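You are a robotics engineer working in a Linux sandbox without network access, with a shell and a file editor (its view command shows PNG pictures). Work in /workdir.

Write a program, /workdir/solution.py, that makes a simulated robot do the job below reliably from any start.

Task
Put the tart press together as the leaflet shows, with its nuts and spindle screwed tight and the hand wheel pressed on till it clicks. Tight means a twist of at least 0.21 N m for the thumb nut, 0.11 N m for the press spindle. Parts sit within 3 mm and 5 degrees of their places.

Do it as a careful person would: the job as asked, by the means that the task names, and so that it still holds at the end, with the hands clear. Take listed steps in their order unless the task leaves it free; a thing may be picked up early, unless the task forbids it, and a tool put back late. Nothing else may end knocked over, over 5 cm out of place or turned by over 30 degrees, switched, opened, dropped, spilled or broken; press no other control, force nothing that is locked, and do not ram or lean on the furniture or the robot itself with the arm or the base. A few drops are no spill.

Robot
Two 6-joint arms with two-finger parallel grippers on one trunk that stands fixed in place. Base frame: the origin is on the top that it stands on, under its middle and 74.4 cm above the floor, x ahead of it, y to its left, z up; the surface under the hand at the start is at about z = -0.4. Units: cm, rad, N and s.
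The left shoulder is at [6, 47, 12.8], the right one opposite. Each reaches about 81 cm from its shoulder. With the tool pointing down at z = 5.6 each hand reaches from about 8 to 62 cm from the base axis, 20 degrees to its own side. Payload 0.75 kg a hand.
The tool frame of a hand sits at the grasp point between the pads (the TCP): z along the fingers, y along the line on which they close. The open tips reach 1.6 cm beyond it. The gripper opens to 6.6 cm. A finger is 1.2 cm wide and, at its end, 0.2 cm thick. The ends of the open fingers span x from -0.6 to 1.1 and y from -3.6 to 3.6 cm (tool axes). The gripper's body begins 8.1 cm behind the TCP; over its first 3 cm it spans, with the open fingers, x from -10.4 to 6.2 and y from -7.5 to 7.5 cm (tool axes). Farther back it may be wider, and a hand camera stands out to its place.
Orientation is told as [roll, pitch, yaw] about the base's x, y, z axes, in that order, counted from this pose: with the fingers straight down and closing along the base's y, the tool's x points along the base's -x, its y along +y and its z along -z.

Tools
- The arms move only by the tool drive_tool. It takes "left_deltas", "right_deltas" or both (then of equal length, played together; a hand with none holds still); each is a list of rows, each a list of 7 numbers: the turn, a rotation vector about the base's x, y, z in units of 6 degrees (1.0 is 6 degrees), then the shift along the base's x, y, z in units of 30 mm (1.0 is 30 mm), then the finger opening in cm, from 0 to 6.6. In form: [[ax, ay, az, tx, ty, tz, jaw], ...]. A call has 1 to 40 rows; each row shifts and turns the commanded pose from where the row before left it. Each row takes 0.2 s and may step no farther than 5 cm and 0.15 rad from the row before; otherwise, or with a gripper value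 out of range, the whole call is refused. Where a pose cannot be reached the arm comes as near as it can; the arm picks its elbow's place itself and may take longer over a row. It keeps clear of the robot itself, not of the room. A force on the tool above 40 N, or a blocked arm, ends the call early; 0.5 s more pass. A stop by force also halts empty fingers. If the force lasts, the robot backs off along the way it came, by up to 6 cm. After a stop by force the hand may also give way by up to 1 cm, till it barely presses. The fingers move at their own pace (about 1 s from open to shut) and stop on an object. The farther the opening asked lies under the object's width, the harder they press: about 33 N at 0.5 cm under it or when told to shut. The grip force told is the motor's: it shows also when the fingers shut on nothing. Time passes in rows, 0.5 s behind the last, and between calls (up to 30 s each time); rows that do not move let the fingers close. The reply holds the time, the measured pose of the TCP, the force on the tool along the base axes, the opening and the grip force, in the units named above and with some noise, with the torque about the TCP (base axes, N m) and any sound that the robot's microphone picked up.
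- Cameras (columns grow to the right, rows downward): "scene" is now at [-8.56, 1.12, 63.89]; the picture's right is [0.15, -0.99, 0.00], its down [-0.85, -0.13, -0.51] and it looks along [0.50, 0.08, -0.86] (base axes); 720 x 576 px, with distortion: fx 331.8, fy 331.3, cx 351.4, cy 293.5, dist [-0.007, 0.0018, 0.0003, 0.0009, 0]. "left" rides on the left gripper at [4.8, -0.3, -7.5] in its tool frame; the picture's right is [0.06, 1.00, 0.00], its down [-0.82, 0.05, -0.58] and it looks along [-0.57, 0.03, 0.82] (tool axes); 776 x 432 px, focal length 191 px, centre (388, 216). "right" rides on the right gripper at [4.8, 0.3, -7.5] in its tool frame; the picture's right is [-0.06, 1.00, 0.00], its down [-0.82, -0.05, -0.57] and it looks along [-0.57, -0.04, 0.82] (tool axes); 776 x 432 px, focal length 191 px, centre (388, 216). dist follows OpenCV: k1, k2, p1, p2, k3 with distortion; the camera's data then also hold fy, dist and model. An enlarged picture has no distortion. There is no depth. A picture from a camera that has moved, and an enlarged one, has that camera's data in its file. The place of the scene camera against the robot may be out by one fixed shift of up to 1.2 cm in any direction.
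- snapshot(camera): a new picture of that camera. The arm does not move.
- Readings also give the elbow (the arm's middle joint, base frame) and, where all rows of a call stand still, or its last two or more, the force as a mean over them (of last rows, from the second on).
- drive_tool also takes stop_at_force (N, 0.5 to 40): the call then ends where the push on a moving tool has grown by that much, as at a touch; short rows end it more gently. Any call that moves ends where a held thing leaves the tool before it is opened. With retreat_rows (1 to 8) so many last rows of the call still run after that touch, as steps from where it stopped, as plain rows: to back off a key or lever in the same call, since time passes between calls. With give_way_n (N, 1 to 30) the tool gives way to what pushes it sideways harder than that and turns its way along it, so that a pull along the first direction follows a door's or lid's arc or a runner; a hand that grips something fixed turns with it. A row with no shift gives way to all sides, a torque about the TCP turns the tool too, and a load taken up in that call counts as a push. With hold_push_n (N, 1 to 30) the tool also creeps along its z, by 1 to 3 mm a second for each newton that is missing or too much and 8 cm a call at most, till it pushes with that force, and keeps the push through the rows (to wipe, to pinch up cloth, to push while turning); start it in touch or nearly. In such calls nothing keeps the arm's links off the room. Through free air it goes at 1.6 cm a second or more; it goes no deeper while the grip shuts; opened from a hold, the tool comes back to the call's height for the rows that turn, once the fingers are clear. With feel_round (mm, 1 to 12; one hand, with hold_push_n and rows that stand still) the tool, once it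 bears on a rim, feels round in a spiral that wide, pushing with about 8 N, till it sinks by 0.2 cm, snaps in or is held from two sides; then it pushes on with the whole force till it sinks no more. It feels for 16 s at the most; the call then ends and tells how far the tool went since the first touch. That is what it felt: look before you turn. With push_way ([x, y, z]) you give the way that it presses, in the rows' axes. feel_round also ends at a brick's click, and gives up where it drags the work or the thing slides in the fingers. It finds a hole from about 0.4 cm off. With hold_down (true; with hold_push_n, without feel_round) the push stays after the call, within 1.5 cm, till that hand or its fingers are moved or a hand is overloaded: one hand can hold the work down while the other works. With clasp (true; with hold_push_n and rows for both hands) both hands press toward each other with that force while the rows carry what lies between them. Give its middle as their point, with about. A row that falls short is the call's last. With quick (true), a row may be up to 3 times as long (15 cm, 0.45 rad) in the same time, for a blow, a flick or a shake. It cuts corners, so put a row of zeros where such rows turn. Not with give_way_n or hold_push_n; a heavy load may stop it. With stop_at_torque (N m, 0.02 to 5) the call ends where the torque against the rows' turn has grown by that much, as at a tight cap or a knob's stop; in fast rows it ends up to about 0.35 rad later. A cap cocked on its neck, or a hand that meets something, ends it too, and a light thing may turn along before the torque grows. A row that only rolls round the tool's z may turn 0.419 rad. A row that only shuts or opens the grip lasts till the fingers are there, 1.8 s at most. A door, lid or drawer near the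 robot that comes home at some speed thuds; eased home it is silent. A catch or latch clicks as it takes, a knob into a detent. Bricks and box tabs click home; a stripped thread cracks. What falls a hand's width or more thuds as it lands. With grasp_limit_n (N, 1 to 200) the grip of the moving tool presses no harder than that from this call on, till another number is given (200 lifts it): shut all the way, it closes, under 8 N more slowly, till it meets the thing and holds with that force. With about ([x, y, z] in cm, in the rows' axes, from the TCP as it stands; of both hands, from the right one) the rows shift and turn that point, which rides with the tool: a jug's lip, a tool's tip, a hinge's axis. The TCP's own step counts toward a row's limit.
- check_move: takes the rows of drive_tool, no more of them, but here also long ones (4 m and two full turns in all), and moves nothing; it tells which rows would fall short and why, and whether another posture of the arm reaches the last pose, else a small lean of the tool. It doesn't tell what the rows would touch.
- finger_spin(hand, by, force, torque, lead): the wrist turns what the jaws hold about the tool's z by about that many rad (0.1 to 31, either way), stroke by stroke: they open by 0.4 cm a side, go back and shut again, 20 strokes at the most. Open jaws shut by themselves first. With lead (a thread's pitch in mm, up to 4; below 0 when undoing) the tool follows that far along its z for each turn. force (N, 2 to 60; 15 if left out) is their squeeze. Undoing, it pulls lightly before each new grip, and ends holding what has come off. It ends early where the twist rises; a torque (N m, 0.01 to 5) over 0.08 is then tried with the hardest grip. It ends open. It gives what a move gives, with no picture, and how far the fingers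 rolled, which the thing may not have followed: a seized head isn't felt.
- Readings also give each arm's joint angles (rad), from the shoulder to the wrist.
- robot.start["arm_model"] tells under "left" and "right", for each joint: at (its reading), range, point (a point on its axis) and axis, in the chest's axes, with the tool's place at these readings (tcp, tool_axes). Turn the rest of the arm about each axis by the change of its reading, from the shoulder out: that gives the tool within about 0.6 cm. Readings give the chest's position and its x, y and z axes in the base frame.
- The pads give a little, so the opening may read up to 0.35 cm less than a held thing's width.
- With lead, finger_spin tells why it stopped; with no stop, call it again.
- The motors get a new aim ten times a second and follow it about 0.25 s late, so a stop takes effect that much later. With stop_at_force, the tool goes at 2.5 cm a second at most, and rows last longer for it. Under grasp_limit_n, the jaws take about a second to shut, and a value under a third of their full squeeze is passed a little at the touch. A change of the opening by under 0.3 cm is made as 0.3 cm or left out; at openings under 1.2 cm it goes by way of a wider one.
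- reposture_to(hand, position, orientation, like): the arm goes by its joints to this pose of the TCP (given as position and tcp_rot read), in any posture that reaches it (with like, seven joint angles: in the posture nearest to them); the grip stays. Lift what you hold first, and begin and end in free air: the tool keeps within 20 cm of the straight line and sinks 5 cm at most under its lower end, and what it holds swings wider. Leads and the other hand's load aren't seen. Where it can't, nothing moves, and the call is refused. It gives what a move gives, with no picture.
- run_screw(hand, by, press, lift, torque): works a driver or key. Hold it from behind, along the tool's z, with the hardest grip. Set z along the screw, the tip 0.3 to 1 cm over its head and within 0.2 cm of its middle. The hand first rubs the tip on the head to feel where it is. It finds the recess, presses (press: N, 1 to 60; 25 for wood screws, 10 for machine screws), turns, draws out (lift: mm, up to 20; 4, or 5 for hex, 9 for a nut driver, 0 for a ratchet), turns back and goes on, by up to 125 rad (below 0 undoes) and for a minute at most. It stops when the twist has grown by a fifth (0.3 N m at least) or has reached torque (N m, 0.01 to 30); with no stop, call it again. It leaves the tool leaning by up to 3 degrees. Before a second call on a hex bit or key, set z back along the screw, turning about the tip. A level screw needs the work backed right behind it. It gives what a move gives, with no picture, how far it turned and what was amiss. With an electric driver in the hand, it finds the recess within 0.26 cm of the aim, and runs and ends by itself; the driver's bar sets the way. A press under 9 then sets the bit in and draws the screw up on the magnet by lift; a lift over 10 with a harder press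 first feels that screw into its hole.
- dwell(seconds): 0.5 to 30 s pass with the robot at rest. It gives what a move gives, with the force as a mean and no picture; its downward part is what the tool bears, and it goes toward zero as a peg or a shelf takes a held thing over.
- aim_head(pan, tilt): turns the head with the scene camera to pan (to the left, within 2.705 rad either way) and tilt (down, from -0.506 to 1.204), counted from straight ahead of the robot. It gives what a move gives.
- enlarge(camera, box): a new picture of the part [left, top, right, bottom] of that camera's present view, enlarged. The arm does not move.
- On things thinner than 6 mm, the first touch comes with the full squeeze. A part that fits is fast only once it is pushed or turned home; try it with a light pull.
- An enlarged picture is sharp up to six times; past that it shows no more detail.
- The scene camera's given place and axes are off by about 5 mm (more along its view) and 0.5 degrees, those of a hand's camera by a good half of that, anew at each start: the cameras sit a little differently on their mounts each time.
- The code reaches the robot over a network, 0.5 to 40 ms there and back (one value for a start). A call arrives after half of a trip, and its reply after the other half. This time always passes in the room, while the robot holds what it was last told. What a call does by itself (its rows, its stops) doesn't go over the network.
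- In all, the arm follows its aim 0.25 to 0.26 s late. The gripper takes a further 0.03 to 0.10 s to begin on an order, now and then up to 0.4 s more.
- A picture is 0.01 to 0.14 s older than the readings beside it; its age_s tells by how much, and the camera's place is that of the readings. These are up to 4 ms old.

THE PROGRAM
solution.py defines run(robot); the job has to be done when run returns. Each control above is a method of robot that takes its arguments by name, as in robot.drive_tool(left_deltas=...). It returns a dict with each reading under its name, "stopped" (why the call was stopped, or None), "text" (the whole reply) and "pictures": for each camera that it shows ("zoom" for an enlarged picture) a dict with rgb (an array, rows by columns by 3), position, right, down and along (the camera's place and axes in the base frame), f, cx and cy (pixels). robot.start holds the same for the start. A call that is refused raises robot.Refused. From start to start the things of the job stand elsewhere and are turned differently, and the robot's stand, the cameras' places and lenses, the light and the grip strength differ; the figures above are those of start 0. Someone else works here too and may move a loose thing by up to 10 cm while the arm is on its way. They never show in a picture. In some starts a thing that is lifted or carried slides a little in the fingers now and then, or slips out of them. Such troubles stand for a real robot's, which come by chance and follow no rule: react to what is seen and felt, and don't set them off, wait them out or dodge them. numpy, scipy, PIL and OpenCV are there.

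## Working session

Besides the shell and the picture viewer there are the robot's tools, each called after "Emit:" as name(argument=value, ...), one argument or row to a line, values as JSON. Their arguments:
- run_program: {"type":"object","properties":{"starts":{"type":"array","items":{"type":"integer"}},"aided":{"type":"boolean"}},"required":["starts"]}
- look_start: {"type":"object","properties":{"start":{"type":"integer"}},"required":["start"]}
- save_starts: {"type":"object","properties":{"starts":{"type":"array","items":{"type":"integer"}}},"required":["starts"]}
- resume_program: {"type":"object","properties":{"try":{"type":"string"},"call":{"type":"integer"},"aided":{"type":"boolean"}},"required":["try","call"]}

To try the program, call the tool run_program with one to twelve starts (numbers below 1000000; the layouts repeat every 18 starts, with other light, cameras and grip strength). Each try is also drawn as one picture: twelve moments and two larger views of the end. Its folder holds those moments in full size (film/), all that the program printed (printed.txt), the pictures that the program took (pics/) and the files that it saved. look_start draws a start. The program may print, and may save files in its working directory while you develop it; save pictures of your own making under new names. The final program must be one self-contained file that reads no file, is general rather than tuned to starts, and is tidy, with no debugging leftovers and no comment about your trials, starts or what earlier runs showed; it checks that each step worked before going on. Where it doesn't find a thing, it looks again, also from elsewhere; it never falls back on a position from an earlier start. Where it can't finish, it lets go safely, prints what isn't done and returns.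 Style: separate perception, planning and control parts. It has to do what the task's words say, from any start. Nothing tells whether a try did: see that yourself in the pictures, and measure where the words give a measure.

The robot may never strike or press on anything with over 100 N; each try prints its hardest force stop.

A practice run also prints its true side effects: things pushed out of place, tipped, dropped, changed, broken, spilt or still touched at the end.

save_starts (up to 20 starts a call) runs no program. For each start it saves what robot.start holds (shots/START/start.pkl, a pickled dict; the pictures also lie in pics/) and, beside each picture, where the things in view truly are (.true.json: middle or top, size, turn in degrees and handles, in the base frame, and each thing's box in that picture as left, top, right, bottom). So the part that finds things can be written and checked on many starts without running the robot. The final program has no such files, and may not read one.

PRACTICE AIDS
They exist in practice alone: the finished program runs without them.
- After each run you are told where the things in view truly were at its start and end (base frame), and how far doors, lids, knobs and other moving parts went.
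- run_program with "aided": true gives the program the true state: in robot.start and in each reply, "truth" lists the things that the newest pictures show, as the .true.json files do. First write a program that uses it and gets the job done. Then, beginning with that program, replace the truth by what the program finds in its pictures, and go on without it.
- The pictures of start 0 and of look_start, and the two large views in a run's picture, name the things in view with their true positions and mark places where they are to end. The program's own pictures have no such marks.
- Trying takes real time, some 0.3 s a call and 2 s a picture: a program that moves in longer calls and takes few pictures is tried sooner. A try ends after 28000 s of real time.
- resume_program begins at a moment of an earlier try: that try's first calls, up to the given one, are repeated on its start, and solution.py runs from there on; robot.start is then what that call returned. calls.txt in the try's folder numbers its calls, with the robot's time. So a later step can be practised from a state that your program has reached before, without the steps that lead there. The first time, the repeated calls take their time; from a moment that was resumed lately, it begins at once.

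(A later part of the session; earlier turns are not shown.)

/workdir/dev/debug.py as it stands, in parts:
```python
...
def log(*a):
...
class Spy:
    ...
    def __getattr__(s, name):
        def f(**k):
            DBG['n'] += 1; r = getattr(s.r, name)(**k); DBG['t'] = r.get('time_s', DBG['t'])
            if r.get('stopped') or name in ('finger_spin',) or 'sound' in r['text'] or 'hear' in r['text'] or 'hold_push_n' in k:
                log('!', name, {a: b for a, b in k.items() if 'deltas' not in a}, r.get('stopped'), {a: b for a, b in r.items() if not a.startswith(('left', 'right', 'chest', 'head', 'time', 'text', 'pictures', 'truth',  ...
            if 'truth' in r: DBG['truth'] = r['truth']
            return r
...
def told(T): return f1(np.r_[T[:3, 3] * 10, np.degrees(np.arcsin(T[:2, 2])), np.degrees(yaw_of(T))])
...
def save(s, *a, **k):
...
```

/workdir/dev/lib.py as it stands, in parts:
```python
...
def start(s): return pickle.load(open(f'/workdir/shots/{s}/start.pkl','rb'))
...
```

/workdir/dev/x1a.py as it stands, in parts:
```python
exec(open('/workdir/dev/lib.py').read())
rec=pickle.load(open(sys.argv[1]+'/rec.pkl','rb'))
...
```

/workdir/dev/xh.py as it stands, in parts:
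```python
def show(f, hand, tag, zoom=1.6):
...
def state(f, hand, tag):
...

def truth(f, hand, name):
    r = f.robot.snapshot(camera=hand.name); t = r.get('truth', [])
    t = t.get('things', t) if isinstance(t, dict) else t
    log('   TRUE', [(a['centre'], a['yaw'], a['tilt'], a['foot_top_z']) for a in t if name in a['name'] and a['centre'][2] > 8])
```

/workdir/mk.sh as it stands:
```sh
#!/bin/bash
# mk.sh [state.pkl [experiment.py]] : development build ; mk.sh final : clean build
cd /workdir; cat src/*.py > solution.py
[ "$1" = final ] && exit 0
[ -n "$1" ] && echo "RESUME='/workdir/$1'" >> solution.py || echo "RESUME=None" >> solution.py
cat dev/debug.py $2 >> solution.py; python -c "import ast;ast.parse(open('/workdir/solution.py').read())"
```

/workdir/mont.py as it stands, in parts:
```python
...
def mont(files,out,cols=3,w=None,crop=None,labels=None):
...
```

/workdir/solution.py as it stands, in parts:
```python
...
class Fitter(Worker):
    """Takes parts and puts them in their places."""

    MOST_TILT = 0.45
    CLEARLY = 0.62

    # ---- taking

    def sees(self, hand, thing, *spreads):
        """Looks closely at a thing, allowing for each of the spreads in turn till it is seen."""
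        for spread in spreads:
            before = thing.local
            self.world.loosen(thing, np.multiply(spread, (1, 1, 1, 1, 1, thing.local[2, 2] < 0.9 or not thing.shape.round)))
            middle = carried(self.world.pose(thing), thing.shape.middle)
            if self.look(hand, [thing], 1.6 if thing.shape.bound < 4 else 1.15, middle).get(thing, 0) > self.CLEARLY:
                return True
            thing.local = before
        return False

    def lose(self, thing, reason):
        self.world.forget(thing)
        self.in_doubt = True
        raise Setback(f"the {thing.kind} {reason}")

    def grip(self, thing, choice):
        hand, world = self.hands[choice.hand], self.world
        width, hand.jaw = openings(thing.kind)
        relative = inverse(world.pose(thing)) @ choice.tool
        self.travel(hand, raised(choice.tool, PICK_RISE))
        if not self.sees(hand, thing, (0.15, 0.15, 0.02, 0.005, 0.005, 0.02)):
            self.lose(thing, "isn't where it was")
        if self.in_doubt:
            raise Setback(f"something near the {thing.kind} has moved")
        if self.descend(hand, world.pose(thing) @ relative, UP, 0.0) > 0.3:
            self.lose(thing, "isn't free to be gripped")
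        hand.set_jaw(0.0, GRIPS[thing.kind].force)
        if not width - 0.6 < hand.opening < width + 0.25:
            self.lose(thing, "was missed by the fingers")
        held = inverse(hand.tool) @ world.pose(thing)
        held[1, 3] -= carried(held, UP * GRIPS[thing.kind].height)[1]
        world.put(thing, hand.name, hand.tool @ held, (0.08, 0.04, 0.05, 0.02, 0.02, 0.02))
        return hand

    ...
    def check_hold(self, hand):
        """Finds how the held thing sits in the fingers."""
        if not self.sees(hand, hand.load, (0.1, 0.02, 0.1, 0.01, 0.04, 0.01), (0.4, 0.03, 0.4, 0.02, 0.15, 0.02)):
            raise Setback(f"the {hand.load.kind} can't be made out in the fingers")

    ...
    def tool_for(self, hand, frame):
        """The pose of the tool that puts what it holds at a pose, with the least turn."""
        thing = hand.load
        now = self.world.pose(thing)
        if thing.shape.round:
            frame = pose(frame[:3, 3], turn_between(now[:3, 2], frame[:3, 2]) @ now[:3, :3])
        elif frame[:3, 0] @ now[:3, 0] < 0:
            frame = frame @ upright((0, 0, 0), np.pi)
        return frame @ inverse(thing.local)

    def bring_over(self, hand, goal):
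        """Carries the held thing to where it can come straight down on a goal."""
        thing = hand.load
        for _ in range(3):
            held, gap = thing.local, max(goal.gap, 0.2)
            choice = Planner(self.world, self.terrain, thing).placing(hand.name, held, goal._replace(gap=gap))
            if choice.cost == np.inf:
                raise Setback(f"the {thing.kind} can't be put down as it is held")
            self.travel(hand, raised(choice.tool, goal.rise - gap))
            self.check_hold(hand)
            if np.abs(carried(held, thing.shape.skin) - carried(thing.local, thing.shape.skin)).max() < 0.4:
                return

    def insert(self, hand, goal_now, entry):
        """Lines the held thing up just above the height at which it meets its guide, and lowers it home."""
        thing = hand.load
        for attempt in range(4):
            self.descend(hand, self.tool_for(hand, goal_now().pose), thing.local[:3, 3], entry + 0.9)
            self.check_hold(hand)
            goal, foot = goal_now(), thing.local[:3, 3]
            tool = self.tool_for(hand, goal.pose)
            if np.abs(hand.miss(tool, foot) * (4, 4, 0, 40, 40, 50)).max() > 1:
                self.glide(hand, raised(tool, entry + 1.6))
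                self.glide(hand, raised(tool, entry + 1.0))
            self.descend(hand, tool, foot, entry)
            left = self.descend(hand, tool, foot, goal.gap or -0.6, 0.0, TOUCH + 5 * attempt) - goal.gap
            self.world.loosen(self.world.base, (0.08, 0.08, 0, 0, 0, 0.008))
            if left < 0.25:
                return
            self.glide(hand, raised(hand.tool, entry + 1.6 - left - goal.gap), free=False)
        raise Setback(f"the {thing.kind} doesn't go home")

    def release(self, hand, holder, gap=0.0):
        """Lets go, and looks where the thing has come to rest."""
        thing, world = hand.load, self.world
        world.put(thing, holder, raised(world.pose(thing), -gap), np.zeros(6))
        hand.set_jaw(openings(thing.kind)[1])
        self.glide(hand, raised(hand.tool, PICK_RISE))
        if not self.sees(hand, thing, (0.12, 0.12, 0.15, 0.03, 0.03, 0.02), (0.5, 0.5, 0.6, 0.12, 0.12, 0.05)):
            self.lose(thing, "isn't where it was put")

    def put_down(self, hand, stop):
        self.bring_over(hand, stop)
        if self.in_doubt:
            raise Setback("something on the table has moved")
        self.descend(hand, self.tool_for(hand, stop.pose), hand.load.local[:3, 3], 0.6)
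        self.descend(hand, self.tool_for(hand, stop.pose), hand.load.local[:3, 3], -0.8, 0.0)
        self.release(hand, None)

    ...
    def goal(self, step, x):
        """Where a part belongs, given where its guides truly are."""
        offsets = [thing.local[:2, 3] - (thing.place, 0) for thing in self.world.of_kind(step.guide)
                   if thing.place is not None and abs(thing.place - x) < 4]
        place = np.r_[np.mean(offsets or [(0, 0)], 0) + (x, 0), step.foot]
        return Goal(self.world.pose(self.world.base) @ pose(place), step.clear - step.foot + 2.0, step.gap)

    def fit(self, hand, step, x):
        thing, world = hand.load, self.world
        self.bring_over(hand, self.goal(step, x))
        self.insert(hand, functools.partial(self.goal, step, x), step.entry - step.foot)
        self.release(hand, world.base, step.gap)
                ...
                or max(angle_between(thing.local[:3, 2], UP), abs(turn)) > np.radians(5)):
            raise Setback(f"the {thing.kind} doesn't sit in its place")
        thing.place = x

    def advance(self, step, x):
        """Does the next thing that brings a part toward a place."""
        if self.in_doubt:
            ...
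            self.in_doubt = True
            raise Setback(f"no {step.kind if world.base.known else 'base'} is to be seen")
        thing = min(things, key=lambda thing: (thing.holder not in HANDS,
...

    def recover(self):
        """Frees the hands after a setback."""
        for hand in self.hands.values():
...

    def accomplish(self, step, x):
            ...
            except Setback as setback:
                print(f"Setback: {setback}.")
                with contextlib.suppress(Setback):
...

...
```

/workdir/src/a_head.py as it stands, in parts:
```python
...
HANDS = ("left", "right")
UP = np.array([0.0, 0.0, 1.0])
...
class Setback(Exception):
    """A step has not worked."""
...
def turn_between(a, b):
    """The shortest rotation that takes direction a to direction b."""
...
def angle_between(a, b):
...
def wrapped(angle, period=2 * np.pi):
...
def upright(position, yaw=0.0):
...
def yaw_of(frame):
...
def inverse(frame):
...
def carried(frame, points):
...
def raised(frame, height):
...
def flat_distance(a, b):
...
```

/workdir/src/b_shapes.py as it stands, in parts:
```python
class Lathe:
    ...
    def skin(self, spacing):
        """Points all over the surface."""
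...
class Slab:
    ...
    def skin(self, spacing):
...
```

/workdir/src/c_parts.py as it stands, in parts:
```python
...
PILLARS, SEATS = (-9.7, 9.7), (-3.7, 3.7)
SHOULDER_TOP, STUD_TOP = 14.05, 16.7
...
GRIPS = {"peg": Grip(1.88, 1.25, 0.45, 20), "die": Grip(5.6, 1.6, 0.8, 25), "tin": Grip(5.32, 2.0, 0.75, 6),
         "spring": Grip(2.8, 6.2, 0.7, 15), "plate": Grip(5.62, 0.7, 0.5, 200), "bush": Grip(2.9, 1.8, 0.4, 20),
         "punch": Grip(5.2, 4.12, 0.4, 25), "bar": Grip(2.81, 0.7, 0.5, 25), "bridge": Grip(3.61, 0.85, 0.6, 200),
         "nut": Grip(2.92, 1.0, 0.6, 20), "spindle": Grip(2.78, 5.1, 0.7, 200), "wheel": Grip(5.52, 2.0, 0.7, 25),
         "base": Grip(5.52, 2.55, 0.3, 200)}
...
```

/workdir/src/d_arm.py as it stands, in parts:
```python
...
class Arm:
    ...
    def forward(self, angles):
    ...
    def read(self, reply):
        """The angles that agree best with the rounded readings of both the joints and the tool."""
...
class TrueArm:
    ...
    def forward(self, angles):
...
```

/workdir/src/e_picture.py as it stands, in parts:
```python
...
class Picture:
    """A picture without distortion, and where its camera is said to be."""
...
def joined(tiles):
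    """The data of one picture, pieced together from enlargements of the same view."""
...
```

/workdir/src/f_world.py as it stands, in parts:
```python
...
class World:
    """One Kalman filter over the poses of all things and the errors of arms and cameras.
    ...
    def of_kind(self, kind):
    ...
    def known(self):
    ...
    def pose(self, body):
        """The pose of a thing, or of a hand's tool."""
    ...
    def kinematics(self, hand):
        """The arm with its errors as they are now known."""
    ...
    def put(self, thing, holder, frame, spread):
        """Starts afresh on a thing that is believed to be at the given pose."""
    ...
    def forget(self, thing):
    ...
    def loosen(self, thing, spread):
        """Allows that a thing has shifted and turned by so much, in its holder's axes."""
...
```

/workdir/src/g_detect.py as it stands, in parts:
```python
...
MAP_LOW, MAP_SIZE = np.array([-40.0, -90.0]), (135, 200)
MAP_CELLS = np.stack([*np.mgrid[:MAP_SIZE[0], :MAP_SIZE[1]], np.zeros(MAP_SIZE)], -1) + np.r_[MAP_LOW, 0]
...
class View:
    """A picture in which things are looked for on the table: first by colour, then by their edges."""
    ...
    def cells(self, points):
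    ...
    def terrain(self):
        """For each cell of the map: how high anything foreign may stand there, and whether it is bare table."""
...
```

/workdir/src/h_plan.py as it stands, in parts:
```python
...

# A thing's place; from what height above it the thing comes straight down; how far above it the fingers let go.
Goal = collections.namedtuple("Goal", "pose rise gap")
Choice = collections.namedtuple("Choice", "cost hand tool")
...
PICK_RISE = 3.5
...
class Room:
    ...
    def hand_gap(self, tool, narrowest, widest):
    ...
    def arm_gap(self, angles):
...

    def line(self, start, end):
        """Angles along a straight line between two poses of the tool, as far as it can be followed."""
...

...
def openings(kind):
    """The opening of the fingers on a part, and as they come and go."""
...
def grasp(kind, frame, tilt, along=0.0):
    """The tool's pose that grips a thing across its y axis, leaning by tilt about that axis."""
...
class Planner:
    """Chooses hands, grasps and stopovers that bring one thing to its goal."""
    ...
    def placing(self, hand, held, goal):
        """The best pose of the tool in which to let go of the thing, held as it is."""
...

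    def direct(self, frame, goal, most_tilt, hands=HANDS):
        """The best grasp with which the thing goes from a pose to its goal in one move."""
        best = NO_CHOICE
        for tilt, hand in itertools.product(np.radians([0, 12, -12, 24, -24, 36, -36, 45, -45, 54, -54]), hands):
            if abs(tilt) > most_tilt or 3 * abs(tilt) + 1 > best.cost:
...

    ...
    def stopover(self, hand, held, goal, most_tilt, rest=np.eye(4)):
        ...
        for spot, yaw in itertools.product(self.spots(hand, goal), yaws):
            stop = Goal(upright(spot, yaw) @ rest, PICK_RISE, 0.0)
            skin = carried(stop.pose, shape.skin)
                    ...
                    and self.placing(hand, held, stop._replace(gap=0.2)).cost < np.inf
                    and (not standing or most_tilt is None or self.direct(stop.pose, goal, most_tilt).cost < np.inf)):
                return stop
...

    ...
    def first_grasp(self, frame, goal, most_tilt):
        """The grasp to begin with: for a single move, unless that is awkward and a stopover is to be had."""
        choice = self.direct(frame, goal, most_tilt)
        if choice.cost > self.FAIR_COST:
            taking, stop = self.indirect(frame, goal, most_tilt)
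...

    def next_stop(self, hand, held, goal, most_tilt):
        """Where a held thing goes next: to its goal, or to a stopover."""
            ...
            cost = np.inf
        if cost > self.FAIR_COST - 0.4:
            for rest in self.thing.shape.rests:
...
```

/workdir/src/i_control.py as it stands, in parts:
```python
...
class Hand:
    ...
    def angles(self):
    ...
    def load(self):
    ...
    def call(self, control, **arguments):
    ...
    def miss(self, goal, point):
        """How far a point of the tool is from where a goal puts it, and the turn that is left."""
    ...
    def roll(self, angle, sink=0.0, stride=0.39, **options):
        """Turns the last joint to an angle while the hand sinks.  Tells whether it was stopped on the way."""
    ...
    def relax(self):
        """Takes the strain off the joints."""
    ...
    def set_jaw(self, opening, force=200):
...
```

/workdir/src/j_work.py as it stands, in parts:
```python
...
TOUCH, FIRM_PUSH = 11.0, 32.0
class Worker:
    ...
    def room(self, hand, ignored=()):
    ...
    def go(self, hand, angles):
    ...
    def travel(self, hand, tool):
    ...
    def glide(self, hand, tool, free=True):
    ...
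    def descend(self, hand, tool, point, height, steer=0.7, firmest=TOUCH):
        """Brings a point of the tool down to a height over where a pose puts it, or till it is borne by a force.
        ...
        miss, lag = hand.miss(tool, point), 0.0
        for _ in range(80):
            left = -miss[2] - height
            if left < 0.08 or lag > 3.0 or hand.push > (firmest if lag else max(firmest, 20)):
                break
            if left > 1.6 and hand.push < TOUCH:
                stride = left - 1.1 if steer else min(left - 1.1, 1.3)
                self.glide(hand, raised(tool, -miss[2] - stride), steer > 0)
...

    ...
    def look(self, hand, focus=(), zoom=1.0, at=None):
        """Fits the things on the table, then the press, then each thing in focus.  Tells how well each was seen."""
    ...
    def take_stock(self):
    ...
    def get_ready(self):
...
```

```bash
cd /workdir && cp -r src bak/src023 && python - <<'E'
import re
def sub(path, a, b, n=1):
    s=open(path).read(); assert s.count(a)>=1, (path,a); open(path,'w').write(s.replace(a,b) if n==0 else s.replace(a,b,n))
open('dev/ed.py','w').write('''def sub(path, a, b):
    path = path if '/' in path else __import__('glob').glob('/workdir/src/' + path + '_*.py')[0]
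    s = open(path).read(); assert s.count(a) == 1, (path, a, s.count(a)); open(path, 'w').write(s.replace(a, b))
def between(path, a, b, new):
    """replace from the start of a up to (not including) b"""
    path = path if '/' in path else __import__('glob').glob('/workdir/src/' + path + '_*.py')[0]
    s = open(path).read(); assert s.count(a) == 1, (path, a, s.count(a)); i = s.index(a); j = s.index(b, i + 1) if b else len(s)
    open(path, 'w').write(s[:i] + new + s[j:])
''')
E
cat > src/k_task.py <<'E'
# ======================================================================
# The job
# ======================================================================

# A step of the leaflet: the part, its places along the base, and the kind of thing that guides it.  Then the heights
# of its foot: when it is home, where it meets its guide, from where it comes straight down, and how far above home
# it ends for the time being, because the hand can go no lower or its thread begins.  Then the force that sends it
# home, and the twist that makes it tight.
Step = collections.namedtuple("Step", "kind places guide foot entry clear gap push twist", defaults=(0.0, TOUCH, 0.0))
STEPS = (Step("peg", SEATS, "base", 2.2, 2.8, 2.8, push=FIRM_PUSH),
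         Step("die", SEATS, "peg", 2.8, 4.0, 5.4, push=18),
         Step("tin", SEATS, "die", 4.02, 4.6, 5.4, gap=0.45),
         Step("spring", PILLARS, "base", 2.18, SHOULDER_TOP, STUD_TOP, gap=1.0),
         Step("plate", (0,), "base", 9.2, SHOULDER_TOP, STUD_TOP),
         Step("bush", PILLARS, "base", 9.2, SHOULDER_TOP, STUD_TOP, push=FIRM_PUSH),
         Step("punch", SEATS, "plate", 6.88, 8.9, 10.4),
         Step("bar", (0,), "punch", 11.4, 12.4, 12.4),
         Step("bridge", (0,), "base", SHOULDER_TOP, STUD_TOP, STUD_TOP),
         Step("nut", PILLARS, "base", 15.65, STUD_TOP, STUD_TOP, gap=0.72, twist=0.21),
         Step("spindle", (0,), "bridge", 12.6, 16.45, 16.45, gap=3.5, twist=0.11),
         Step("wheel", (0,), "spindle", 18.4, 19.6, 19.6, push=FIRM_PUSH))
# The spindle lies on its side, and is stood in the block so that it can be gripped along its axis.
STAND_UP = Step("spindle", (0,), "block", 0.0, 2.9, 2.9)


class Fitter(Worker):
    """Takes parts and puts them in their places."""

    CLEARLY = 0.62

    # ---- taking

    def sees(self, hand, thing, *spreads):
        """Looks closely at a thing, allowing for each of the spreads in turn till it is seen."""
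        for spread in spreads:
            before = thing.local
            self.world.loosen(thing, np.multiply(spread, (1, 1, 1, 1, 1, thing.local[2, 2] < 0.9 or not thing.shape.round)))
            middle = carried(self.world.pose(thing), thing.shape.middle)
            if self.look(hand, [thing], 1.6 if thing.shape.bound < 4 else 1.15, middle).get(thing, 0) > self.CLEARLY:
                return True
            thing.local = before
        return False

    def lose(self, thing, reason):
        self.world.forget(thing)
        self.in_doubt = True
        raise Setback(f"the {thing.kind} {reason}")

    def reach_for(self, thing, choice):
        """Brings the open fingers down round a thing."""
        hand, world = self.hands[choice.hand], self.world
        hand.jaw = openings(thing.kind)[1]
        relative = inverse(world.pose(thing)) @ choice.tool
        self.travel(hand, raised(choice.tool, PICK_RISE))
        if not self.sees(hand, thing, (0.15, 0.15, 0.02, 0.005, 0.005, 0.02)):
            self.lose(thing, "isn't where it was")
        if self.in_doubt:
            raise Setback(f"something near the {thing.kind} has moved")
        if self.descend(hand, world.pose(thing) @ relative, UP, 0.0) > 0.3:
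            self.lose(thing, "isn't free to be gripped")
        return hand

    def squeeze(self, hand, thing, force):
        hand.set_jaw(0.0, force)
        if not -0.6 < hand.opening - GRIPS[thing.kind].width < 0.25:
            self.lose(thing, "was missed by the fingers")

    def grip(self, thing, choice):
        hand, world = self.reach_for(thing, choice), self.world
        self.squeeze(hand, thing, GRIPS[thing.kind].force)
        held = inverse(hand.tool) @ world.pose(thing)
        held[1, 3] -= carried(held, UP * GRIPS[thing.kind].height)[1]
        world.put(thing, hand.name, hand.tool @ held, (0.08, 0.04, 0.05, 0.02, 0.02, 0.02))
        return hand

    def take(self, thing, choice):
        hand = self.grip(thing, choice)
        self.glide(hand, raised(hand.tool, PICK_RISE))
        self.check_hold(hand)

    def check_hold(self, hand):
        """Finds how the held thing sits in the fingers."""
        if not self.sees(hand, hand.load, (0.1, 0.02, 0.1, 0.01, 0.04, 0.01), (0.4, 0.03, 0.4, 0.02, 0.15, 0.02)):
            raise Setback(f"the {hand.load.kind} can't be made out in the fingers")

    # ---- putting down

    def tool_for(self, hand, frame):
        """The pose of the tool that puts what it holds at a pose, with the least turn."""
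        thing = hand.load
        now = self.world.pose(thing)
        if thing.shape.round:
            frame = pose(frame[:3, 3], turn_between(now[:3, 2], frame[:3, 2]) @ now[:3, :3])
        elif frame[:3, 0] @ now[:3, 0] < 0:
            frame = frame @ upright((0, 0, 0), np.pi)
        return frame @ inverse(thing.local)

    def bring_over(self, hand, goal):
        """Carries the held thing to where it can come straight down on a goal."""
        thing = hand.load
        for _ in range(3):
            held, gap = thing.local, max(goal.gap, 0.2)
            choice = Planner(self.world, self.terrain, thing).placing(hand.name, held, goal._replace(gap=gap))
            if choice.cost == np.inf:
                raise Setback(f"the {thing.kind} can't be put down as it is held")
            self.travel(hand, raised(choice.tool, goal.rise - gap))
            self.check_hold(hand)
            if np.abs(carried(held, thing.shape.skin) - carried(thing.local, thing.shape.skin)).max() < 0.4:
                return

    def insert(self, hand, step, x):
        """Lines the held thing up just above the height at which it meets its guide, and lowers it."""
        thing, entry = hand.load, step.entry - step.foot
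        lowest = step.gap if step.gap and not step.twist else step.gap - 0.6
        for attempt in range(4):
            self.descend(hand, self.tool_for(hand, self.goal(step, x).pose), thing.local[:3, 3], entry + 0.9)
            self.check_hold(hand)
            tool, foot = self.tool_for(hand, self.goal(step, x).pose), thing.local[:3, 3]
            if np.abs(hand.miss(tool, foot) * (4, 4, 0, 40, 40, 50)).max() > 1:
                self.glide(hand, raised(tool, entry + 1.6))
                self.glide(hand, raised(tool, entry + 1.0))
            self.descend(hand, tool, foot, entry)
            height = self.descend(hand, tool, foot, lowest, 0.0, TOUCH + 5 * attempt)
            if step.push > TOUCH and height < entry - 0.1:
                height = self.descend(hand, tool, foot, lowest, 0.0, step.push)
            self.world.loosen(self.holder(step), (0.08, 0.08, 0, 0, 0, 0.008))
            if height - step.gap < 0.25:
                return
            self.glide(hand, raised(hand.tool, entry + 1.6 - height), free=False)
        raise Setback(f"the {thing.kind} doesn't go home")

    def let_go(self, hand, thing):
        hand.relax()
        hand.set_jaw(openings(thing.kind)[1])

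    def release(self, hand, holder, frame):
        """Lets go of a thing that is to rest at a pose, and looks where it does."""
        thing = hand.load
        self.world.put(thing, holder, self.tool_for(hand, frame) @ thing.local, np.zeros(6))
        self.let_go(hand, thing)
        self.glide(hand, raised(hand.tool, PICK_RISE))
        near = (0.1, 0.1, 0.25, 0.03, 0.03, 0.02) if holder else (0.2, 0.2, 0.01, 0.003, 0.003, 0.04)
        if not self.sees(hand, thing, near, 4 * np.array(near)):
            self.lose(thing, "isn't where it was put")

    def put_down(self, hand, stop):
        self.bring_over(hand, stop)
        if self.in_doubt:
            raise Setback("something on the table has moved")
        self.descend(hand, self.tool_for(hand, stop.pose), hand.load.local[:3, 3], 0.6)
        self.descend(hand, self.tool_for(hand, stop.pose), hand.load.local[:3, 3], -0.8, 0.0)
        self.release(hand, None, stop.pose)

    # ---- screwing

    def start_thread(self, hand, step, x):
        """Sets the held part on its thread and gives it a first turn."""
        thing = hand.load
        first, last = self.room(hand).rolls(hand.angles, hand.opening)
        hand.roll(first)
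        self.check_hold(hand)
        self.insert(hand, step, x)
        hand.roll(last)
        frame = self.tool_for(hand, raised(self.goal(step, x).pose, step.gap - 0.1)) @ thing.local
        self.world.put(thing, self.world.base, frame, (0.02, 0.02, 0.2, 0.003, 0.003, 0))

    def regrip(self, hand, thing, roll, force):
        """Lets go of a part on its thread, turns the last joint to an angle, and grips the part again."""
        hand.set_jaw(openings(thing.kind)[1])
        hand.roll(roll)
        if not self.sees(hand, thing, (0, 0, 0.15, 0, 0, 0), (0.05, 0.05, 0.4, 0, 0, 0)):
            self.lose(thing, "has left its thread")
        self.squeeze(hand, thing, force)

    def run_down(self, hand, thing):
        """Turns a part down its thread with a light grip, stroke by stroke, till it meets its seat."""
        for _ in range(60):
            first, last = self.room(hand, [thing]).rolls(hand.angles, openings(thing.kind)[1])
            self.regrip(hand, thing, first, 8)
            above = (hand.tool - grasp(thing.kind, self.world.pose(thing), 0))[2, 3]
            if hand.roll(last, np.clip(above + 0.11, 0, 0.4), 0.3, stop_at_torque=0.1):
                return
        raise Setback(f"the {thing.kind} turns without end")

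    # ---- the leaflet's steps

    def holder(self, step):
        return self.world.block if step is STAND_UP else self.world.base

    def goal(self, step, x):
        """Where a part belongs, given where its guides truly are."""
        offsets = [thing.local[:2, 3] - (thing.place, 0) for thing in self.world.of_kind(step.guide)
                   if thing.place is not None and abs(thing.place - x) < 4]
        place = np.r_[np.mean(offsets or [(0, 0)], 0) + (x, 0), step.foot]
        return Goal(self.world.pose(self.holder(step)) @ pose(place), step.clear - step.foot + 2.0, step.gap,
                    0.0 if step.twist else 1.25 if step is STAND_UP else 0.45)

    def fit(self, hand, step, x):
        thing = hand.load
        self.bring_over(hand, self.goal(step, x))
        if step.twist:
            self.start_thread(hand, step, x)
            self.run_down(hand, thing)
            return
        self.insert(hand, step, x)
        self.release(hand, self.holder(step), self.goal(step, x).pose)
        if step.clear == STUD_TOP:
            self.glide(hand, raised(hand.tool, max(STUD_TOP + 3 - hand.tool[2, 3], 0)))
        if step is STAND_UP:
            return
        turn = 0.0 if thing.shape.round else wrapped(yaw_of(thing.local), np.pi)
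        if (np.linalg.norm(thing.local[:3, 3] - (x, 0, step.foot)) > 0.3
                or max(angle_between(thing.local[:3, 2], UP), abs(turn)) > np.radians(5)):
            raise Setback(f"the {thing.kind} doesn't sit in its place")
        thing.place = x

    def advance(self, step, x):
        """Does the next thing that brings a part toward a place."""
        if self.in_doubt:
            self.take_stock()
        world, goal = self.world, self.goal(step, x)
        things = [thing for thing in world.of_kind(step.kind) if thing.known and thing.place is None]
        if not things or not world.base.known:
            self.in_doubt = True
            raise Setback(f"no {step.kind if world.base.known else 'base'} is to be seen")
        thing = min(things, key=lambda thing: (thing.holder not in HANDS,
                                               flat_distance(world.pose(thing)[:3, 3], goal.pose[:3, 3])))
        if step.kind == "spindle" and abs(thing.local[2, 2]) < 0.98:
            step, goal = STAND_UP, self.goal(STAND_UP, 0)
        planner = Planner(world, self.terrain, thing)
        if thing.holder not in HANDS:
            self.take(thing, planner.first_grasp(world.pose(thing), goal))
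        hand = self.hands[thing.holder]
        stop = planner.next_stop(hand.name, thing.local, goal)
        if stop is goal:
            self.fit(hand, step, x)
        else:
            self.put_down(hand, stop)

    def recover(self):
        """Frees the hands after a setback."""
        for hand in self.hands.values():
            if hand.load:
                hand.call("dwell", seconds=1.5)
                if hand.opening < 0.5:
                    self.world.forget(hand.load)
                    self.in_doubt = True
            if not hand.load and hand.jaw == 0:
                hand.set_jaw(min(hand.opening + 1.3, 6.6))
            if hand.tool[2, 3] < STUD_TOP + 3:
                self.glide(hand, raised(hand.tool, 2.5))

    def accomplish(self, step, x):
        for _ in range(10):
            try:
                self.advance(step, x)
            except Setback as setback:
                print(f"Setback: {setback}.")
                with contextlib.suppress(Setback):
                    self.recover()
            if any(thing.place == x for thing in self.world.of_kind(step.kind)):
                return True
        return False

    def assemble(self):
        for step in STEPS:
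            for x in step.places:
                if not any(thing.place == x for thing in self.world.of_kind(step.kind)) and not self.accomplish(step, x):
                    return


def run(robot):
    fitter = Fitter(robot)
    fitter.get_ready()
    fitter.assemble()
E
python - <<'E'
import sys; sys.path.insert(0,'/workdir/dev')
from ed import *
sub('h','''# A thing's place; from what height above it the thing comes straight down; how far above it the fingers let go.
Goal = collections.namedtuple("Goal", "pose rise gap")''','''# A thing's place; from what height above it the thing comes straight down; how far above it the fingers let go;
# how far the tool may lean.
Goal = collections.namedtuple("Goal", "pose rise gap tilt")''')
s=open('/workdir/src/h_plan.py').read()
s=s.replace('(not standing or most_tilt is None or self','(not standing or self').replace(', most_tilt','').replace('most_tilt','goal.tilt')
s=s.replace('PICK_RISE, 0.0)','PICK_RISE, 0.0, np.pi)').replace('45, -45, 54, -54]','45, -45, 54, -54, 63, -63]')
open('/workdir/src/h_plan.py','w').write(s)
sub('h','''    def line(self, start, end):''','''    def rolls(self, angles, opening):
        """The ends of the free turn of the last joint."""
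        def is_free(roll):
            rolled = np.r_[angles[:5], roll]
            return min(self.hand_gap(raised(self.arm.forward(rolled), 1.0), opening, opening), self.arm_gap(rolled)) > 0.5

        return [[angles[5], *itertools.takewhile(is_free, np.linspace(angles[5], end, 30)[1:])][-1] for end in (-2.6, 2.6)]

    def line(self, start, end):''')
sub('h','''        if choice.cost > self.FAIR_COST:''','''        if choice.cost > self.FAIR_COST and self.thing.kind != "spindle":''')
sub('h','''        if cost > self.FAIR_COST - 0.4:''','''        if cost > self.FAIR_COST - 0.4 and self.thing.kind != "spindle":''')
sub('j','''        for _ in range(80):
            left = -miss[2] - height''','''        for i in range(80):
            left = -miss[2] - height''')
sub('j','''            if left > 1.6 and hand.push < TOUCH:
                stride = left - 1.1 if steer else min(left - 1.1, 1.3)''','''            if left > (1.6 if i or not steer else 1.0) and hand.push < TOUCH:
                stride = max(left - 1.1, 0.6) if steer else min(left - 1.1, 1.3)''')
sub('/workdir/dev/debug.py','''            if r.get('stopped') or name in ('finger_spin',) or 'sound' in r['text'] or 'hear' in r['text'] or 'hold_push_n' in k:
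                log('!', name, {a: b for a, b in k.items() if 'deltas' not in a}, r.get('stopped'), {a: b for a, b in r.items() if not a.startswith(('left', 'right', 'chest', 'head', 'time', 'text', 'pictures', 'truth', 'stopped'))}, r['text'].split('time_s')[0][:400])''','''            odd = {a: b for a, b in r.items() if not a.startswith(('left', 'right', 'chest', 'head', 'time', 'text', 'pictures', 'truth', 'stopped', 'stops so'))}
            if r.get('stopped') or odd or 'sound' in r['text'] or 'hear' in r['text']:
                log('!', name, {a: b for a, b in k.items() if 'deltas' not in a}, r.get('stopped'), odd, r['text'].split('time_s')[0][:400])''')
E
cat > dev/x4.py <<'E'
def experiment(f):
    w = f.world
    step = STEPS[-2]; thing = w.of_kind('spindle')[0]
    f.advance(step, 0); save(f); hand = f.hands['left']; truth(f, hand, 'spindle')
    goal = f.goal(step, 0); pl = Planner(w, f.terrain, thing)
    f.take(thing, pl.first_grasp(w.pose(thing), goal)); hand = f.hands[thing.holder]; log('held', told(thing.local))
    f.bring_over(hand, goal); save(f)
    first, last = f.room(hand).rolls(hand.angles, hand.opening); log('rolls', first, last)
    hand.roll(first); f.check_hold(hand); save(f)
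    f.insert(hand, step, 0); state(f, hand, 'in'); truth(f, hand, 'spindle'); show(f, hand, 'in'); save(f)
    for a in np.linspace(first, last, 5)[1:]: hand.roll(a); state(f, hand, 'roll'); truth(f, hand, 'spindle')
    save(f)
E
sed -i "s/ and a\['centre'\]\[2\] > 8//" dev/xh.py; cat dev/xh.py dev/x4.py > /tmp/x.py; ls runs/023_start4/st; ./mk.sh runs/023_start4/st/831.pkl /tmp/x.py
```

```text
756.pkl
765.pkl
771.pkl
777.pkl
783.pkl
789.pkl
795.pkl
801.pkl
807.pkl
809.pkl
831.pkl
first.pkl
```

Emit:
resume_program(
  try="023_start4",
  call=831,
  aided=true,
)

```text
start 4: the program ran to its end; ended at 1028 s after 0 calls; force stops 0; side effects: none; picture: runs/024_start4/film.png
truly, at the start (base frame, cm): tart press base middle [38.3, 36.7, 7.5], turned -88.0 degrees; centring peg middle [19.9, 37.3, 0.0], turned 23.0 degrees; cup die middle [49.0, 13.7, 0.5], turned -90.0 degrees; fluted tart tin middle [21.1, 10.7, 0.2], turned -9.0 degrees; pillar spring middle [34.4, 19.8, 2.7], turned 44.0 degrees; guide bush middle [34.9, 6.9, 0.3], turned -171.0 degrees; shell punch middle [61.2, 1.4, 1.9], turned -24.0 degrees; centring peg middle [48.4, 30.7, 0.0], turned -4.0 degrees; cup die middle [36.3, -7.3, 0.5], turned 159.0 degrees; fluted tart tin middle [47.8, -7.2, 0.2], turned -168.0 degrees; pillar spring middle [10.8, 19.0, 2.7], turned -27.0 degrees; guide bush middle [19.9, 29.7, 0.3], turned -7.0 degrees; shell punch middle [49.7, 4.5, 1.9], turned 147.0 degrees; punch plate middle [20.9, 73.9, -0.2], turned 54.0 degrees; pressure bar middle [44.5, 57.8, -0.2], turned -69.0 degrees; press bridge middle [35.5, 65.2, 0.4], turned -90.0 degrees
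truly, at the end (base frame, cm): tart press base middle [38.3, 36.7, 7.5], turned -88.0 degrees; cup die middle [38.5, 33.0, 3.3], turned 2.0 degrees; fluted tart tin middle [38.5, 33.0, 4.2], turned 9.0 degrees; pillar spring middle [38.7, 27.1, 4.9], turned 70.0 degrees; guide bush middle [37.9, 46.4, 9.6], turned -128.0 degrees; shell punch middle [38.1, 40.5, 8.8], turned -108.0 degrees; cup die middle [38.0, 40.4, 3.3], turned -55.0 degrees; fluted tart tin middle [38.0, 40.4, 4.2], turned 43.0 degrees; pillar spring middle [37.9, 46.5, 4.9], turned 43.0 degrees; guide bush middle [38.7, 27.0, 9.5], turned 3.0 degrees; shell punch middle [38.4, 33.0, 8.8], turned 167.0 degrees; punch plate middle [38.2, 36.7, 9.0], turned -88.0 degrees; pressure bar middle [38.2, 36.7, 11.2], turned -88.0 degrees; press bridge middle [38.3, 36.8, 14.4], turned 92.0 degrees; thumb nut middle [38.7, 27.0, 15.6], turned 78.0 degrees; thumb nut middle [53.1, 67.1, 0.0], turned 99.0 degrees
EXC
```

```bash
cd /workdir && cat runs/024_start4/log.txt | tail; cat dev/lib.py dev/p1.py | head -60
```

```text
    f.advance(step, 0); save(f); hand = f.hands['left']; truth(f, hand, 'spindle')
    ~~~~~~~~~^^^^^^^^^
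  File "solution.py", line 2033, in advance
    self.take(thing, planner.first_grasp(world.pose(thing), goal))
                     ~~~~~~~~~~~~~~~~~~~^^^^^^^^^^^^^^^^^^^^^^^^^
  File "solution.py", line 1458, in first_grasp
    raise Setback(f"no grasp suits the {self.thing.kind}")
<run_path>.Setback: no grasp suits the spindle

831|0 END real 504 cpu 1
import os,glob,json,pickle,sys,time
os.environ['OMP_NUM_THREADS']='1';os.environ['OPENBLAS_NUM_THREADS']='1'
for _f in sorted(glob.glob('/workdir/src/*.py')): exec(compile(open(_f).read(),_f,'exec'))
sys.path.insert(0,'/workdir')
from mont import mont
from PIL import Image
np.set_printoptions(suppress=True,linewidth=200,precision=2)
NAMES={'tart press base':'base','centring peg':'peg','cup die':'die'}
def kind_of(n):
    for k,w in (('base','base'),('peg','peg'),('die','die'),('tin','tin'),('spring','spring'),('plate','plate'),('bush','bush'),('bar','bar'),('bridge','bridge'),('punch','punch'),('nut','nut'),('spindle','spindle'),('wheel','wheel'),('block','block')):
        if w in n.split(): return k
def load(f):
    d=json.load(open(f[:-4]+'.json')); d['rgb']=np.array(Image.open(f).convert('RGB')); return d
def start(s): return pickle.load(open(f'/workdir/shots/{s}/start.pkl','rb'))
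def setstate(w,r):
    for h in HANDS: w.arm_moved(h,w.arms[h].solve(read_tool(r,h)),r[h+'_grip_width'])
def draw(w,pic,things=None,met={},scale=1,cover=True):
    im=pic.rgb.copy()
    if cover:
        c=cv2.findContours(pic.covered,cv2.RETR_LIST,cv2.CHAIN_APPROX_SIMPLE)[0]; cv2.drawContours(im,c,-1,(0,160,255),1)
    if scale!=1: im=cv2.resize(im,None,fx=scale,fy=scale,interpolation=cv2.INTER_CUBIC if scale>1 else cv2.INTER_AREA)
    back=inverse(w.camera(pic))
    for t in things or w.known():
        e=w.shown_edges(pic,t.shape,w.pose(t),t)[0]
        if not len(e): continue
        px=(pic.pixels(carried(back@w.pose(t),e[:,:3]))+.5)*scale-.5
        for p,k in zip(px,e[:,9]): cv2.circle(im,tuple(np.rint(p*8).astype(int)),5,(255,0,255) if k==1 else (0,255,255),-1,cv2.LINE_AA,3)
        if t in met: cv2.putText(im,f'{t.kind} {met[t]:.2f}',(int(px[:,0].min()),int(px[:,1].min())-3),0,.42,(0,0,0),3); cv2.putText(im,f'{t.kind} {met[t]:.2f}',(int(px[:,0].min()),int(px[:,1].min())-3),0,.42,(255,255,255),1)
    return im
def truth_pose(t): return upright([*t['centre'][:2],0],np.radians(t['yaw']))
__name__='x'
exec(open('/workdir/dev/t5.py').read())
def surveyed(d):
    s=int(d.split('start')[-1]); f=f'/tmp/sv{s}.pkl'
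    if not os.path.exists(f):
        w,pic,v,sc=runsurvey(d,s); ter=v.terrain()
        pickle.dump((w.mean,w.covariance,w.angles,[(t.local,t.known) for t in w.things],ter),open(f,'wb'))
    w=World(start(s%18)); w.mean,w.covariance,w.angles,ts,ter=pickle.load(open(f,'rb'))
    for t,(t.local,t.known) in zip(w.things,ts): pass
    return s,w,ter
if len(sys.argv)>1:
  for d in sorted(glob.glob(sys.argv[1])):
    s,w,ter=surveyed(d); t0=time.time(); print(s,end=' ')
    for st in STEPS:
        for x,t in zip(st.places,w.of_kind(st.kind)):
            goal=Goal(w.pose(w.base)@pose((x,0,st.foot)),st.entry-st.foot+1.5,st.gap)
            if t.known:
                t.local=upright(t.local[:3,3],yaw_of(t.local)); t1=time.time()
                p=Planner(w,ter,t); c=p.direct(w.pose(t),goal,.45)
                if c.cost<np.inf: print(f'{st.kind}:{c.hand[0]}{np.degrees(np.arccos(min(1,-c.tool[2,2]))):.0f}/{c.cost:.1f}',end=' ',flush=True)
                elif os.environ.get('VIA'):
                    c,stop=p.indirect(w.pose(t),goal,.45)
                    print(f'{st.kind}:VIA({c.hand[0]}{np.degrees(np.arccos(min(1,-c.tool[2,2]))):.0f} {stop.pose[0,3]:.0f},{stop.pose[1,3]:.0f} {time.time()-t1:.0f}s)' if stop else f'{st.kind}:NONE{w.pose(t)[:2,3].round()}',end=' ',flush=True)
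                else: print(f'{st.kind}:NO{w.pose(t)[:2,3].round()}',end=' ',flush=True)
            w.put(t,w.base,goal.pose,np.zeros(6))
    print(f'{time.time()-t0:.0f}s')
```

View /workdir/runs/024_start4/film.png

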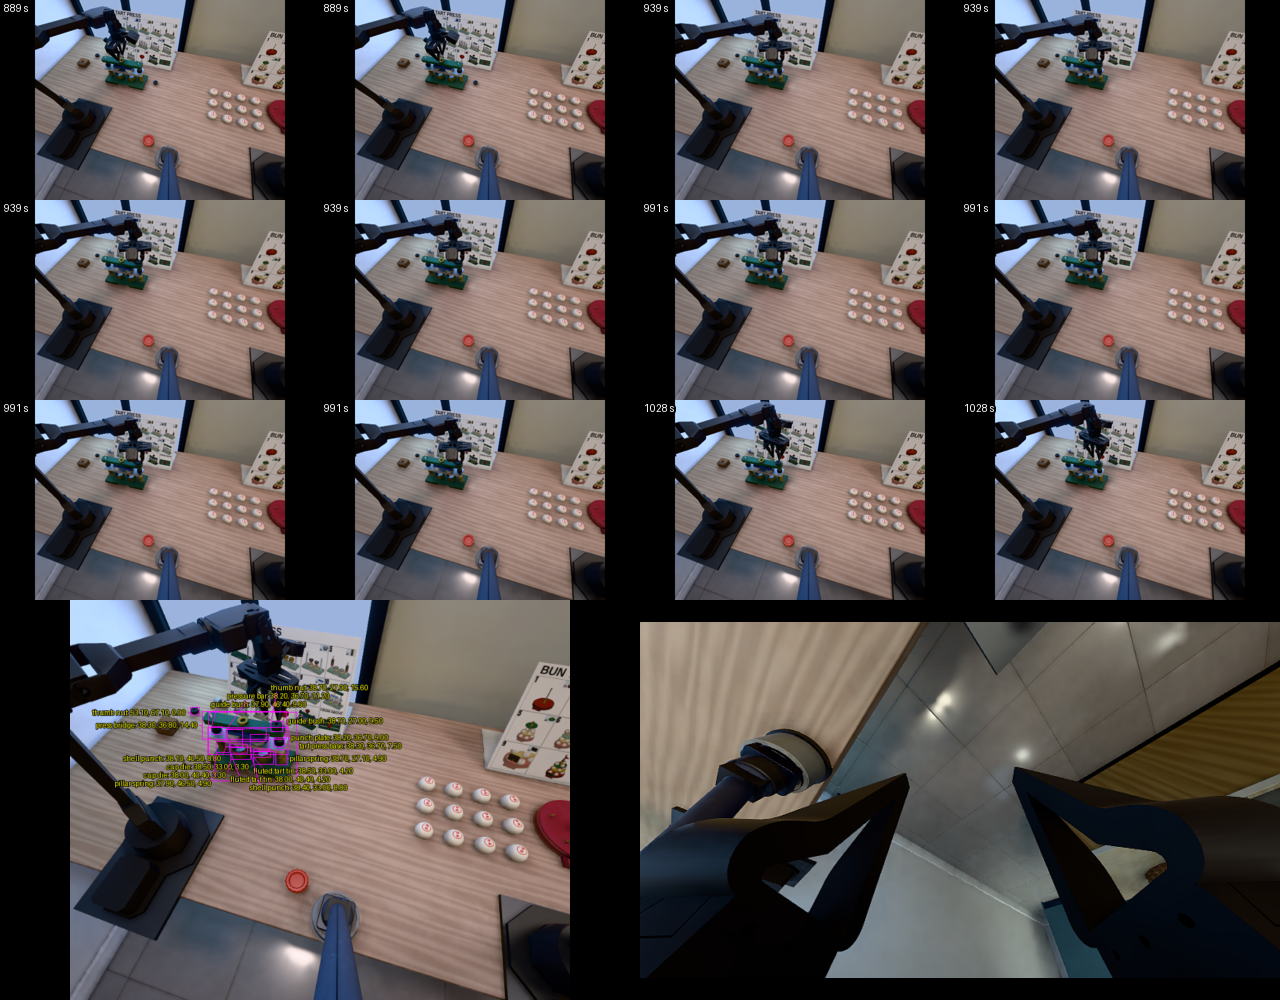

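```bash
cd /workdir && ls runs | tr '\n' ' '; cat dev/t5.py; ls /tmp/sv*.pkl; du -sh runs; df -h /workdir | tail -1
```

```text
002_start0 003_start0 004_start0 004_start1 004_start2 005_start0 006_start0 006_start3 007_start1 008_start1 008_start12 008_start13 008_start16 008_start2 008_start4 008_start5 008_start6 008_start7 008_start9 009_start0 009_start13 010_start0 011_start0 012_start0 013_start0 014_start0 015_start0 016_start0 017_start0 017_start13 017_start4 018_start4 019_start4 020_start4 021_start1 021_start2 021_start5 021_start9 022_start3 022_start6 022_start7 023_start4 024_start4 exec(open('/workdir/dev/lib.py').read())
ims=[];tims=[]
def runsurvey(d,s):
    w=World(start(s%18)); r=pickle.load(open(f'{d}/log.pkl','rb')); setstate(w,r)
    pic=Picture('scene',joined([load(f) for f in sorted(glob.glob(f'{d}/pics/*zoom.png'))]))
    t0=time.time(); w.cover_robot(pic); out=[]; sc={}
    v=View(w,pic)
    for kinds in (['leaflet'],['base'],['peg','die','spring','bush','bar','bridge','nut','wheel','plate','punch'],['tin','block'],['spindle']):
        new=[]
        for t,f in v.find([t for t in w.things if t.kind in kinds],lambda k:SHAPES[k].rests[:1] if k!='spindle' else SHAPES[k].rests[1:2]).items():
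            w.put(t,None,f.pose,(10,10,0,0,0,.3)); sc[t]=f.score; new.append(t)
        w.fit(pic,new,False,20)
    t1=time.time()-t0
    if len(sys.argv)>2:
        View.GOOD_SCORE=.4
        for t,f in v.find([w.of_kind(k)[0] for k in COUNTS if k not in('leaflet','base')],lambda k:SHAPES[k].rests[:1] if k!='spindle' else SHAPES[k].rests[1:2]).items(): out.append(f'+{f.kind}{f.score:.2f}@{f.pose[0,3]:.0f},{f.pose[1,3]:.0f}')
        View.GOOD_SCORE=.6
    bad=[kind_of(t['name']) for t in r['truth'] if not any(a.known and flat_distance(w.pose(a)[:3,3],t['centre'])<3.5 for a in w.of_kind(kind_of(t['name'])))]
    print(s,f'{t1:.1f}s','missing',[t.kind for t in w.things if not t.known],'wrong',bad,'low',[f'{t.kind}{v:.2f}' for t,v in sc.items() if v<.72],*out)
    return w,pic,v,sc
if __name__=='__main__':
  for d in sorted(glob.glob(sys.argv[1])):
    s=int(d.split('start')[-1]); w,pic,v,sc=runsurvey(d,s)
    H,bare=v.terrain(); row,col,sh=v.cells(MAP_CELLS); im=pic.rgb[row,col]*sh[...,None]
    im[bare]=im[bare]//2+(0,90,0); im[H>0]=im[H>0]//2+(100,0,0); im[H>50]=im[H>50]//2+(0,0,120)
    im=cv2.resize(im[::-1,::-1].copy(),None,fx=2,fy=2,interpolation=0)
    for t in w.known():
        for p in carried(w.pose(t),t.shape.skin[::6]): cv2.circle(im,(int(2*(MAP_SIZE[1]-.5-p[1]+MAP_LOW[1])),int(2*(MAP_SIZE[0]-.5-p[0]+MAP_LOW[0]))),0,(255,255,0))
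    tims.append(im); Image.fromarray(draw(w,pic,met=sc)).save(f'/tmp/det{s}.png')
  mont(tims,'/tmp/m%d.png'%(1+('[' in sys.argv[1])),4,labels=sorted(glob.glob(sys.argv[1])))
/tmp/sv1.pkl
/tmp/sv12.pkl
/tmp/sv13.pkl
/tmp/sv16.pkl
/tmp/sv2.pkl
/tmp/sv4.pkl
/tmp/sv5.pkl
/tmp/sv6.pkl
/tmp/sv7.pkl
/tmp/sv9.pkl
815M	runs
/dev/vda        252G  2.5G   79G   4% /
```

```bash
cd /workdir && cat > dev/p2.py <<'E'
exec(open('/workdir/dev/lib.py').read())
def state(path):
    d=pickle.load(open(path,'rb')); w=World(pickle.load(open(os.path.dirname(path)+'/first.pkl','rb'))['start'])
    w.mean,w.covariance,w.angles,w.openings=d['mean'],d['cov'],d['angles'],d['openings']
    for t,(h,t.local,t.known,t.place) in zip(w.things,d['things']): t.holder=w.things[h] if isinstance(h,int) else h
    return w,d['terrain']
def layout(s):
    fs=sorted(f for f in glob.glob('/workdir/runs/*/st/first.pkl') if int(f.split('start')[1].split('/')[0])%18==s and f.split('/')[-3]>'017')
    for f in fs[::-1]:
        if pickle.load(open(f,'rb'))['n']<80: return state(f)
    f=f'/tmp/sv{s}.pkl'
    if not os.path.exists(f): return None,None
    w=World(start(s)); w.mean,w.covariance,w.angles,ts,ter=pickle.load(open(f,'rb'))
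    for t,(t.local,t.known) in zip(w.things,ts):
        if t.local[2,2]>.9: t.local=upright(t.local[:3,3],yaw_of(t.local))
    return w,ter
E
cat > /tmp/a.py <<'E'
exec(open('/workdir/dev/p2.py').read())
for s in range(18):
    w,ter=layout(s)
    if w is None: continue
    sh=w.kinematics('left').shoulder; sp=w.of_kind('spindle')[0]; P=w.pose(sp); B=w.pose(w.base)
    c=carried(P,UP*5.1)
    print(s,'base',B[:2,3].round(),round(np.degrees(yaw_of(B))),'r',[round(flat_distance(carried(B,(x,0,0)),sh),1) for x in(-9.7,0,9.7)],'spindle',sp.known,c[:2].round(),round(flat_distance(c,sh)),'top dir',round(np.degrees(wrapped(np.arctan2(P[1,2],P[0,2])-np.arctan2(*(c-sh)[1::-1])))),'block',w.pose(w.block)[:2,3].round(),round(flat_distance(w.pose(w.block)[:3,3],sh)))
print(w.arms['left'].upper,w.arms['left'].fore,w.arms['left'].tool,w.arms['left'].kink,sh)
E
python /tmp/a.py
```

```text
0 base [39. 13.] 87 r [54.4, 47.4, 41.5] spindle True [47. 58.] 43 top dir 4 block [47. 48.] 41
1 base [36.  4.] 90 r [60.9, 52.7, 45.1] spindle True [41. 51.] 35 top dir 82 block [39. 41.] 34
2 base [26. 19.] 175 r [41.2, 34.1, 28.6] spindle True [53. 49.] 47 top dir -31 block [41. 48.] 35
3 base [0. 0.] 0 r [49.5, 47.4, 47.1] spindle False [0. 0.] 47 top dir 97 block [0. 0.] 47
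4 base [39. 37.] 92 r [38.9, 34.7, 32.8] spindle True [60. 61.] 56 top dir 69 block [44. 72.] 45
5 base [36.  5.] 96 r [60.0, 51.3, 43.1] spindle True [15. 30.] 19 top dir 36 block [43. 42.] 37
6 base [0. 0.] 0 r [49.6, 47.4, 47.1] spindle False [0. 0.] 47 top dir 97 block [0. 0.] 47
7 base [0. 0.] 0 r [49.6, 47.4, 47.1] spindle False [0. 0.] 47 top dir 97 block [0. 0.] 47
9 base [39.  4.] 85 r [61.3, 53.8, 47.0] spindle True [53. 19.] 54 top dir -30 block [49. 39.] 44
12 base [37.  9.] 93 r [57.5, 49.5, 42.1] spindle True [50. 11.] 56 top dir -32 block [42. 43.] 36
13 base [39. 21.] 86 r [48.0, 42.0, 37.5] spindle True [47. 42.] 41 top dir -60 block [49. 58.] 44
16 base [36. 11.] 91 r [54.9, 46.9, 39.8] spindle True [45. 35.] 41 top dir 4 block [40. 46.] 34Traceback (most recent call last):
  File "/tmp/a.py", line 8, in <module>
    print(w.arms['left'].upper,w.arms['left'].fore,w.arms['left'].tool,w.arms['left'].kink,sh)
          ^^^^^^
AttributeError: 'NoneType' object has no attribute 'arms'
```

```bash
cd /workdir && sed -i "s/ and f.split('\/')\[-3\]>'017')/ and f.split('\/')[-3]>'017' and '022_' not in f)/" dev/p2.py && cat > dev/t6.py <<'E'
exec(open('/workdir/dev/p2.py').read())
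ims=[]
for d in sys.argv[1:]:
    w,(H,bare)=state(f'runs/{d}/st/first.pkl')
    pic=Picture('scene',joined([load(f) for f in sorted(glob.glob(f'runs/{d}/pics/*zoom.png'))[:6]]))
    v=View(w,pic); row,col,sh=v.cells(MAP_CELLS); im=pic.rgb[row,col]*sh[...,None]
    if os.environ.get('NEW'): H,bare=v.terrain()
    raw=im.copy(); im[bare]=im[bare]//2+(0,90,0); im[H>0]=im[H>0]//2+(100,0,0); im[H>50]=raw[H>50]//2+(0,0,120)
    im=cv2.resize(im[::-1,::-1].copy(),None,fx=3,fy=3,interpolation=0)
    for t in w.known():
        for p in carried(w.pose(t),t.shape.skin[::6]): cv2.circle(im,(int(3*(MAP_SIZE[1]-.5-p[1]+MAP_LOW[1])),int(3*(MAP_SIZE[0]-.5-p[0]+MAP_LOW[0]))),0,(255,255,0))
    ims.append(im[:340,:480])
mont(ims,'/tmp/m.png',3,labels=sys.argv[1:])
E
ls runs/021_start2/pics | head -12; python dev/t6.py 021_start2 021_start1 021_start5 021_start9 017_start0 017_start13
```

```text
000_left.json
000_left.png
000_right.json
000_right.png
000_scene.json
000_scene.png
005_zoom.json
005_zoom.png
006_zoom.json
006_zoom.png
007_zoom.json
007_zoom.png
```

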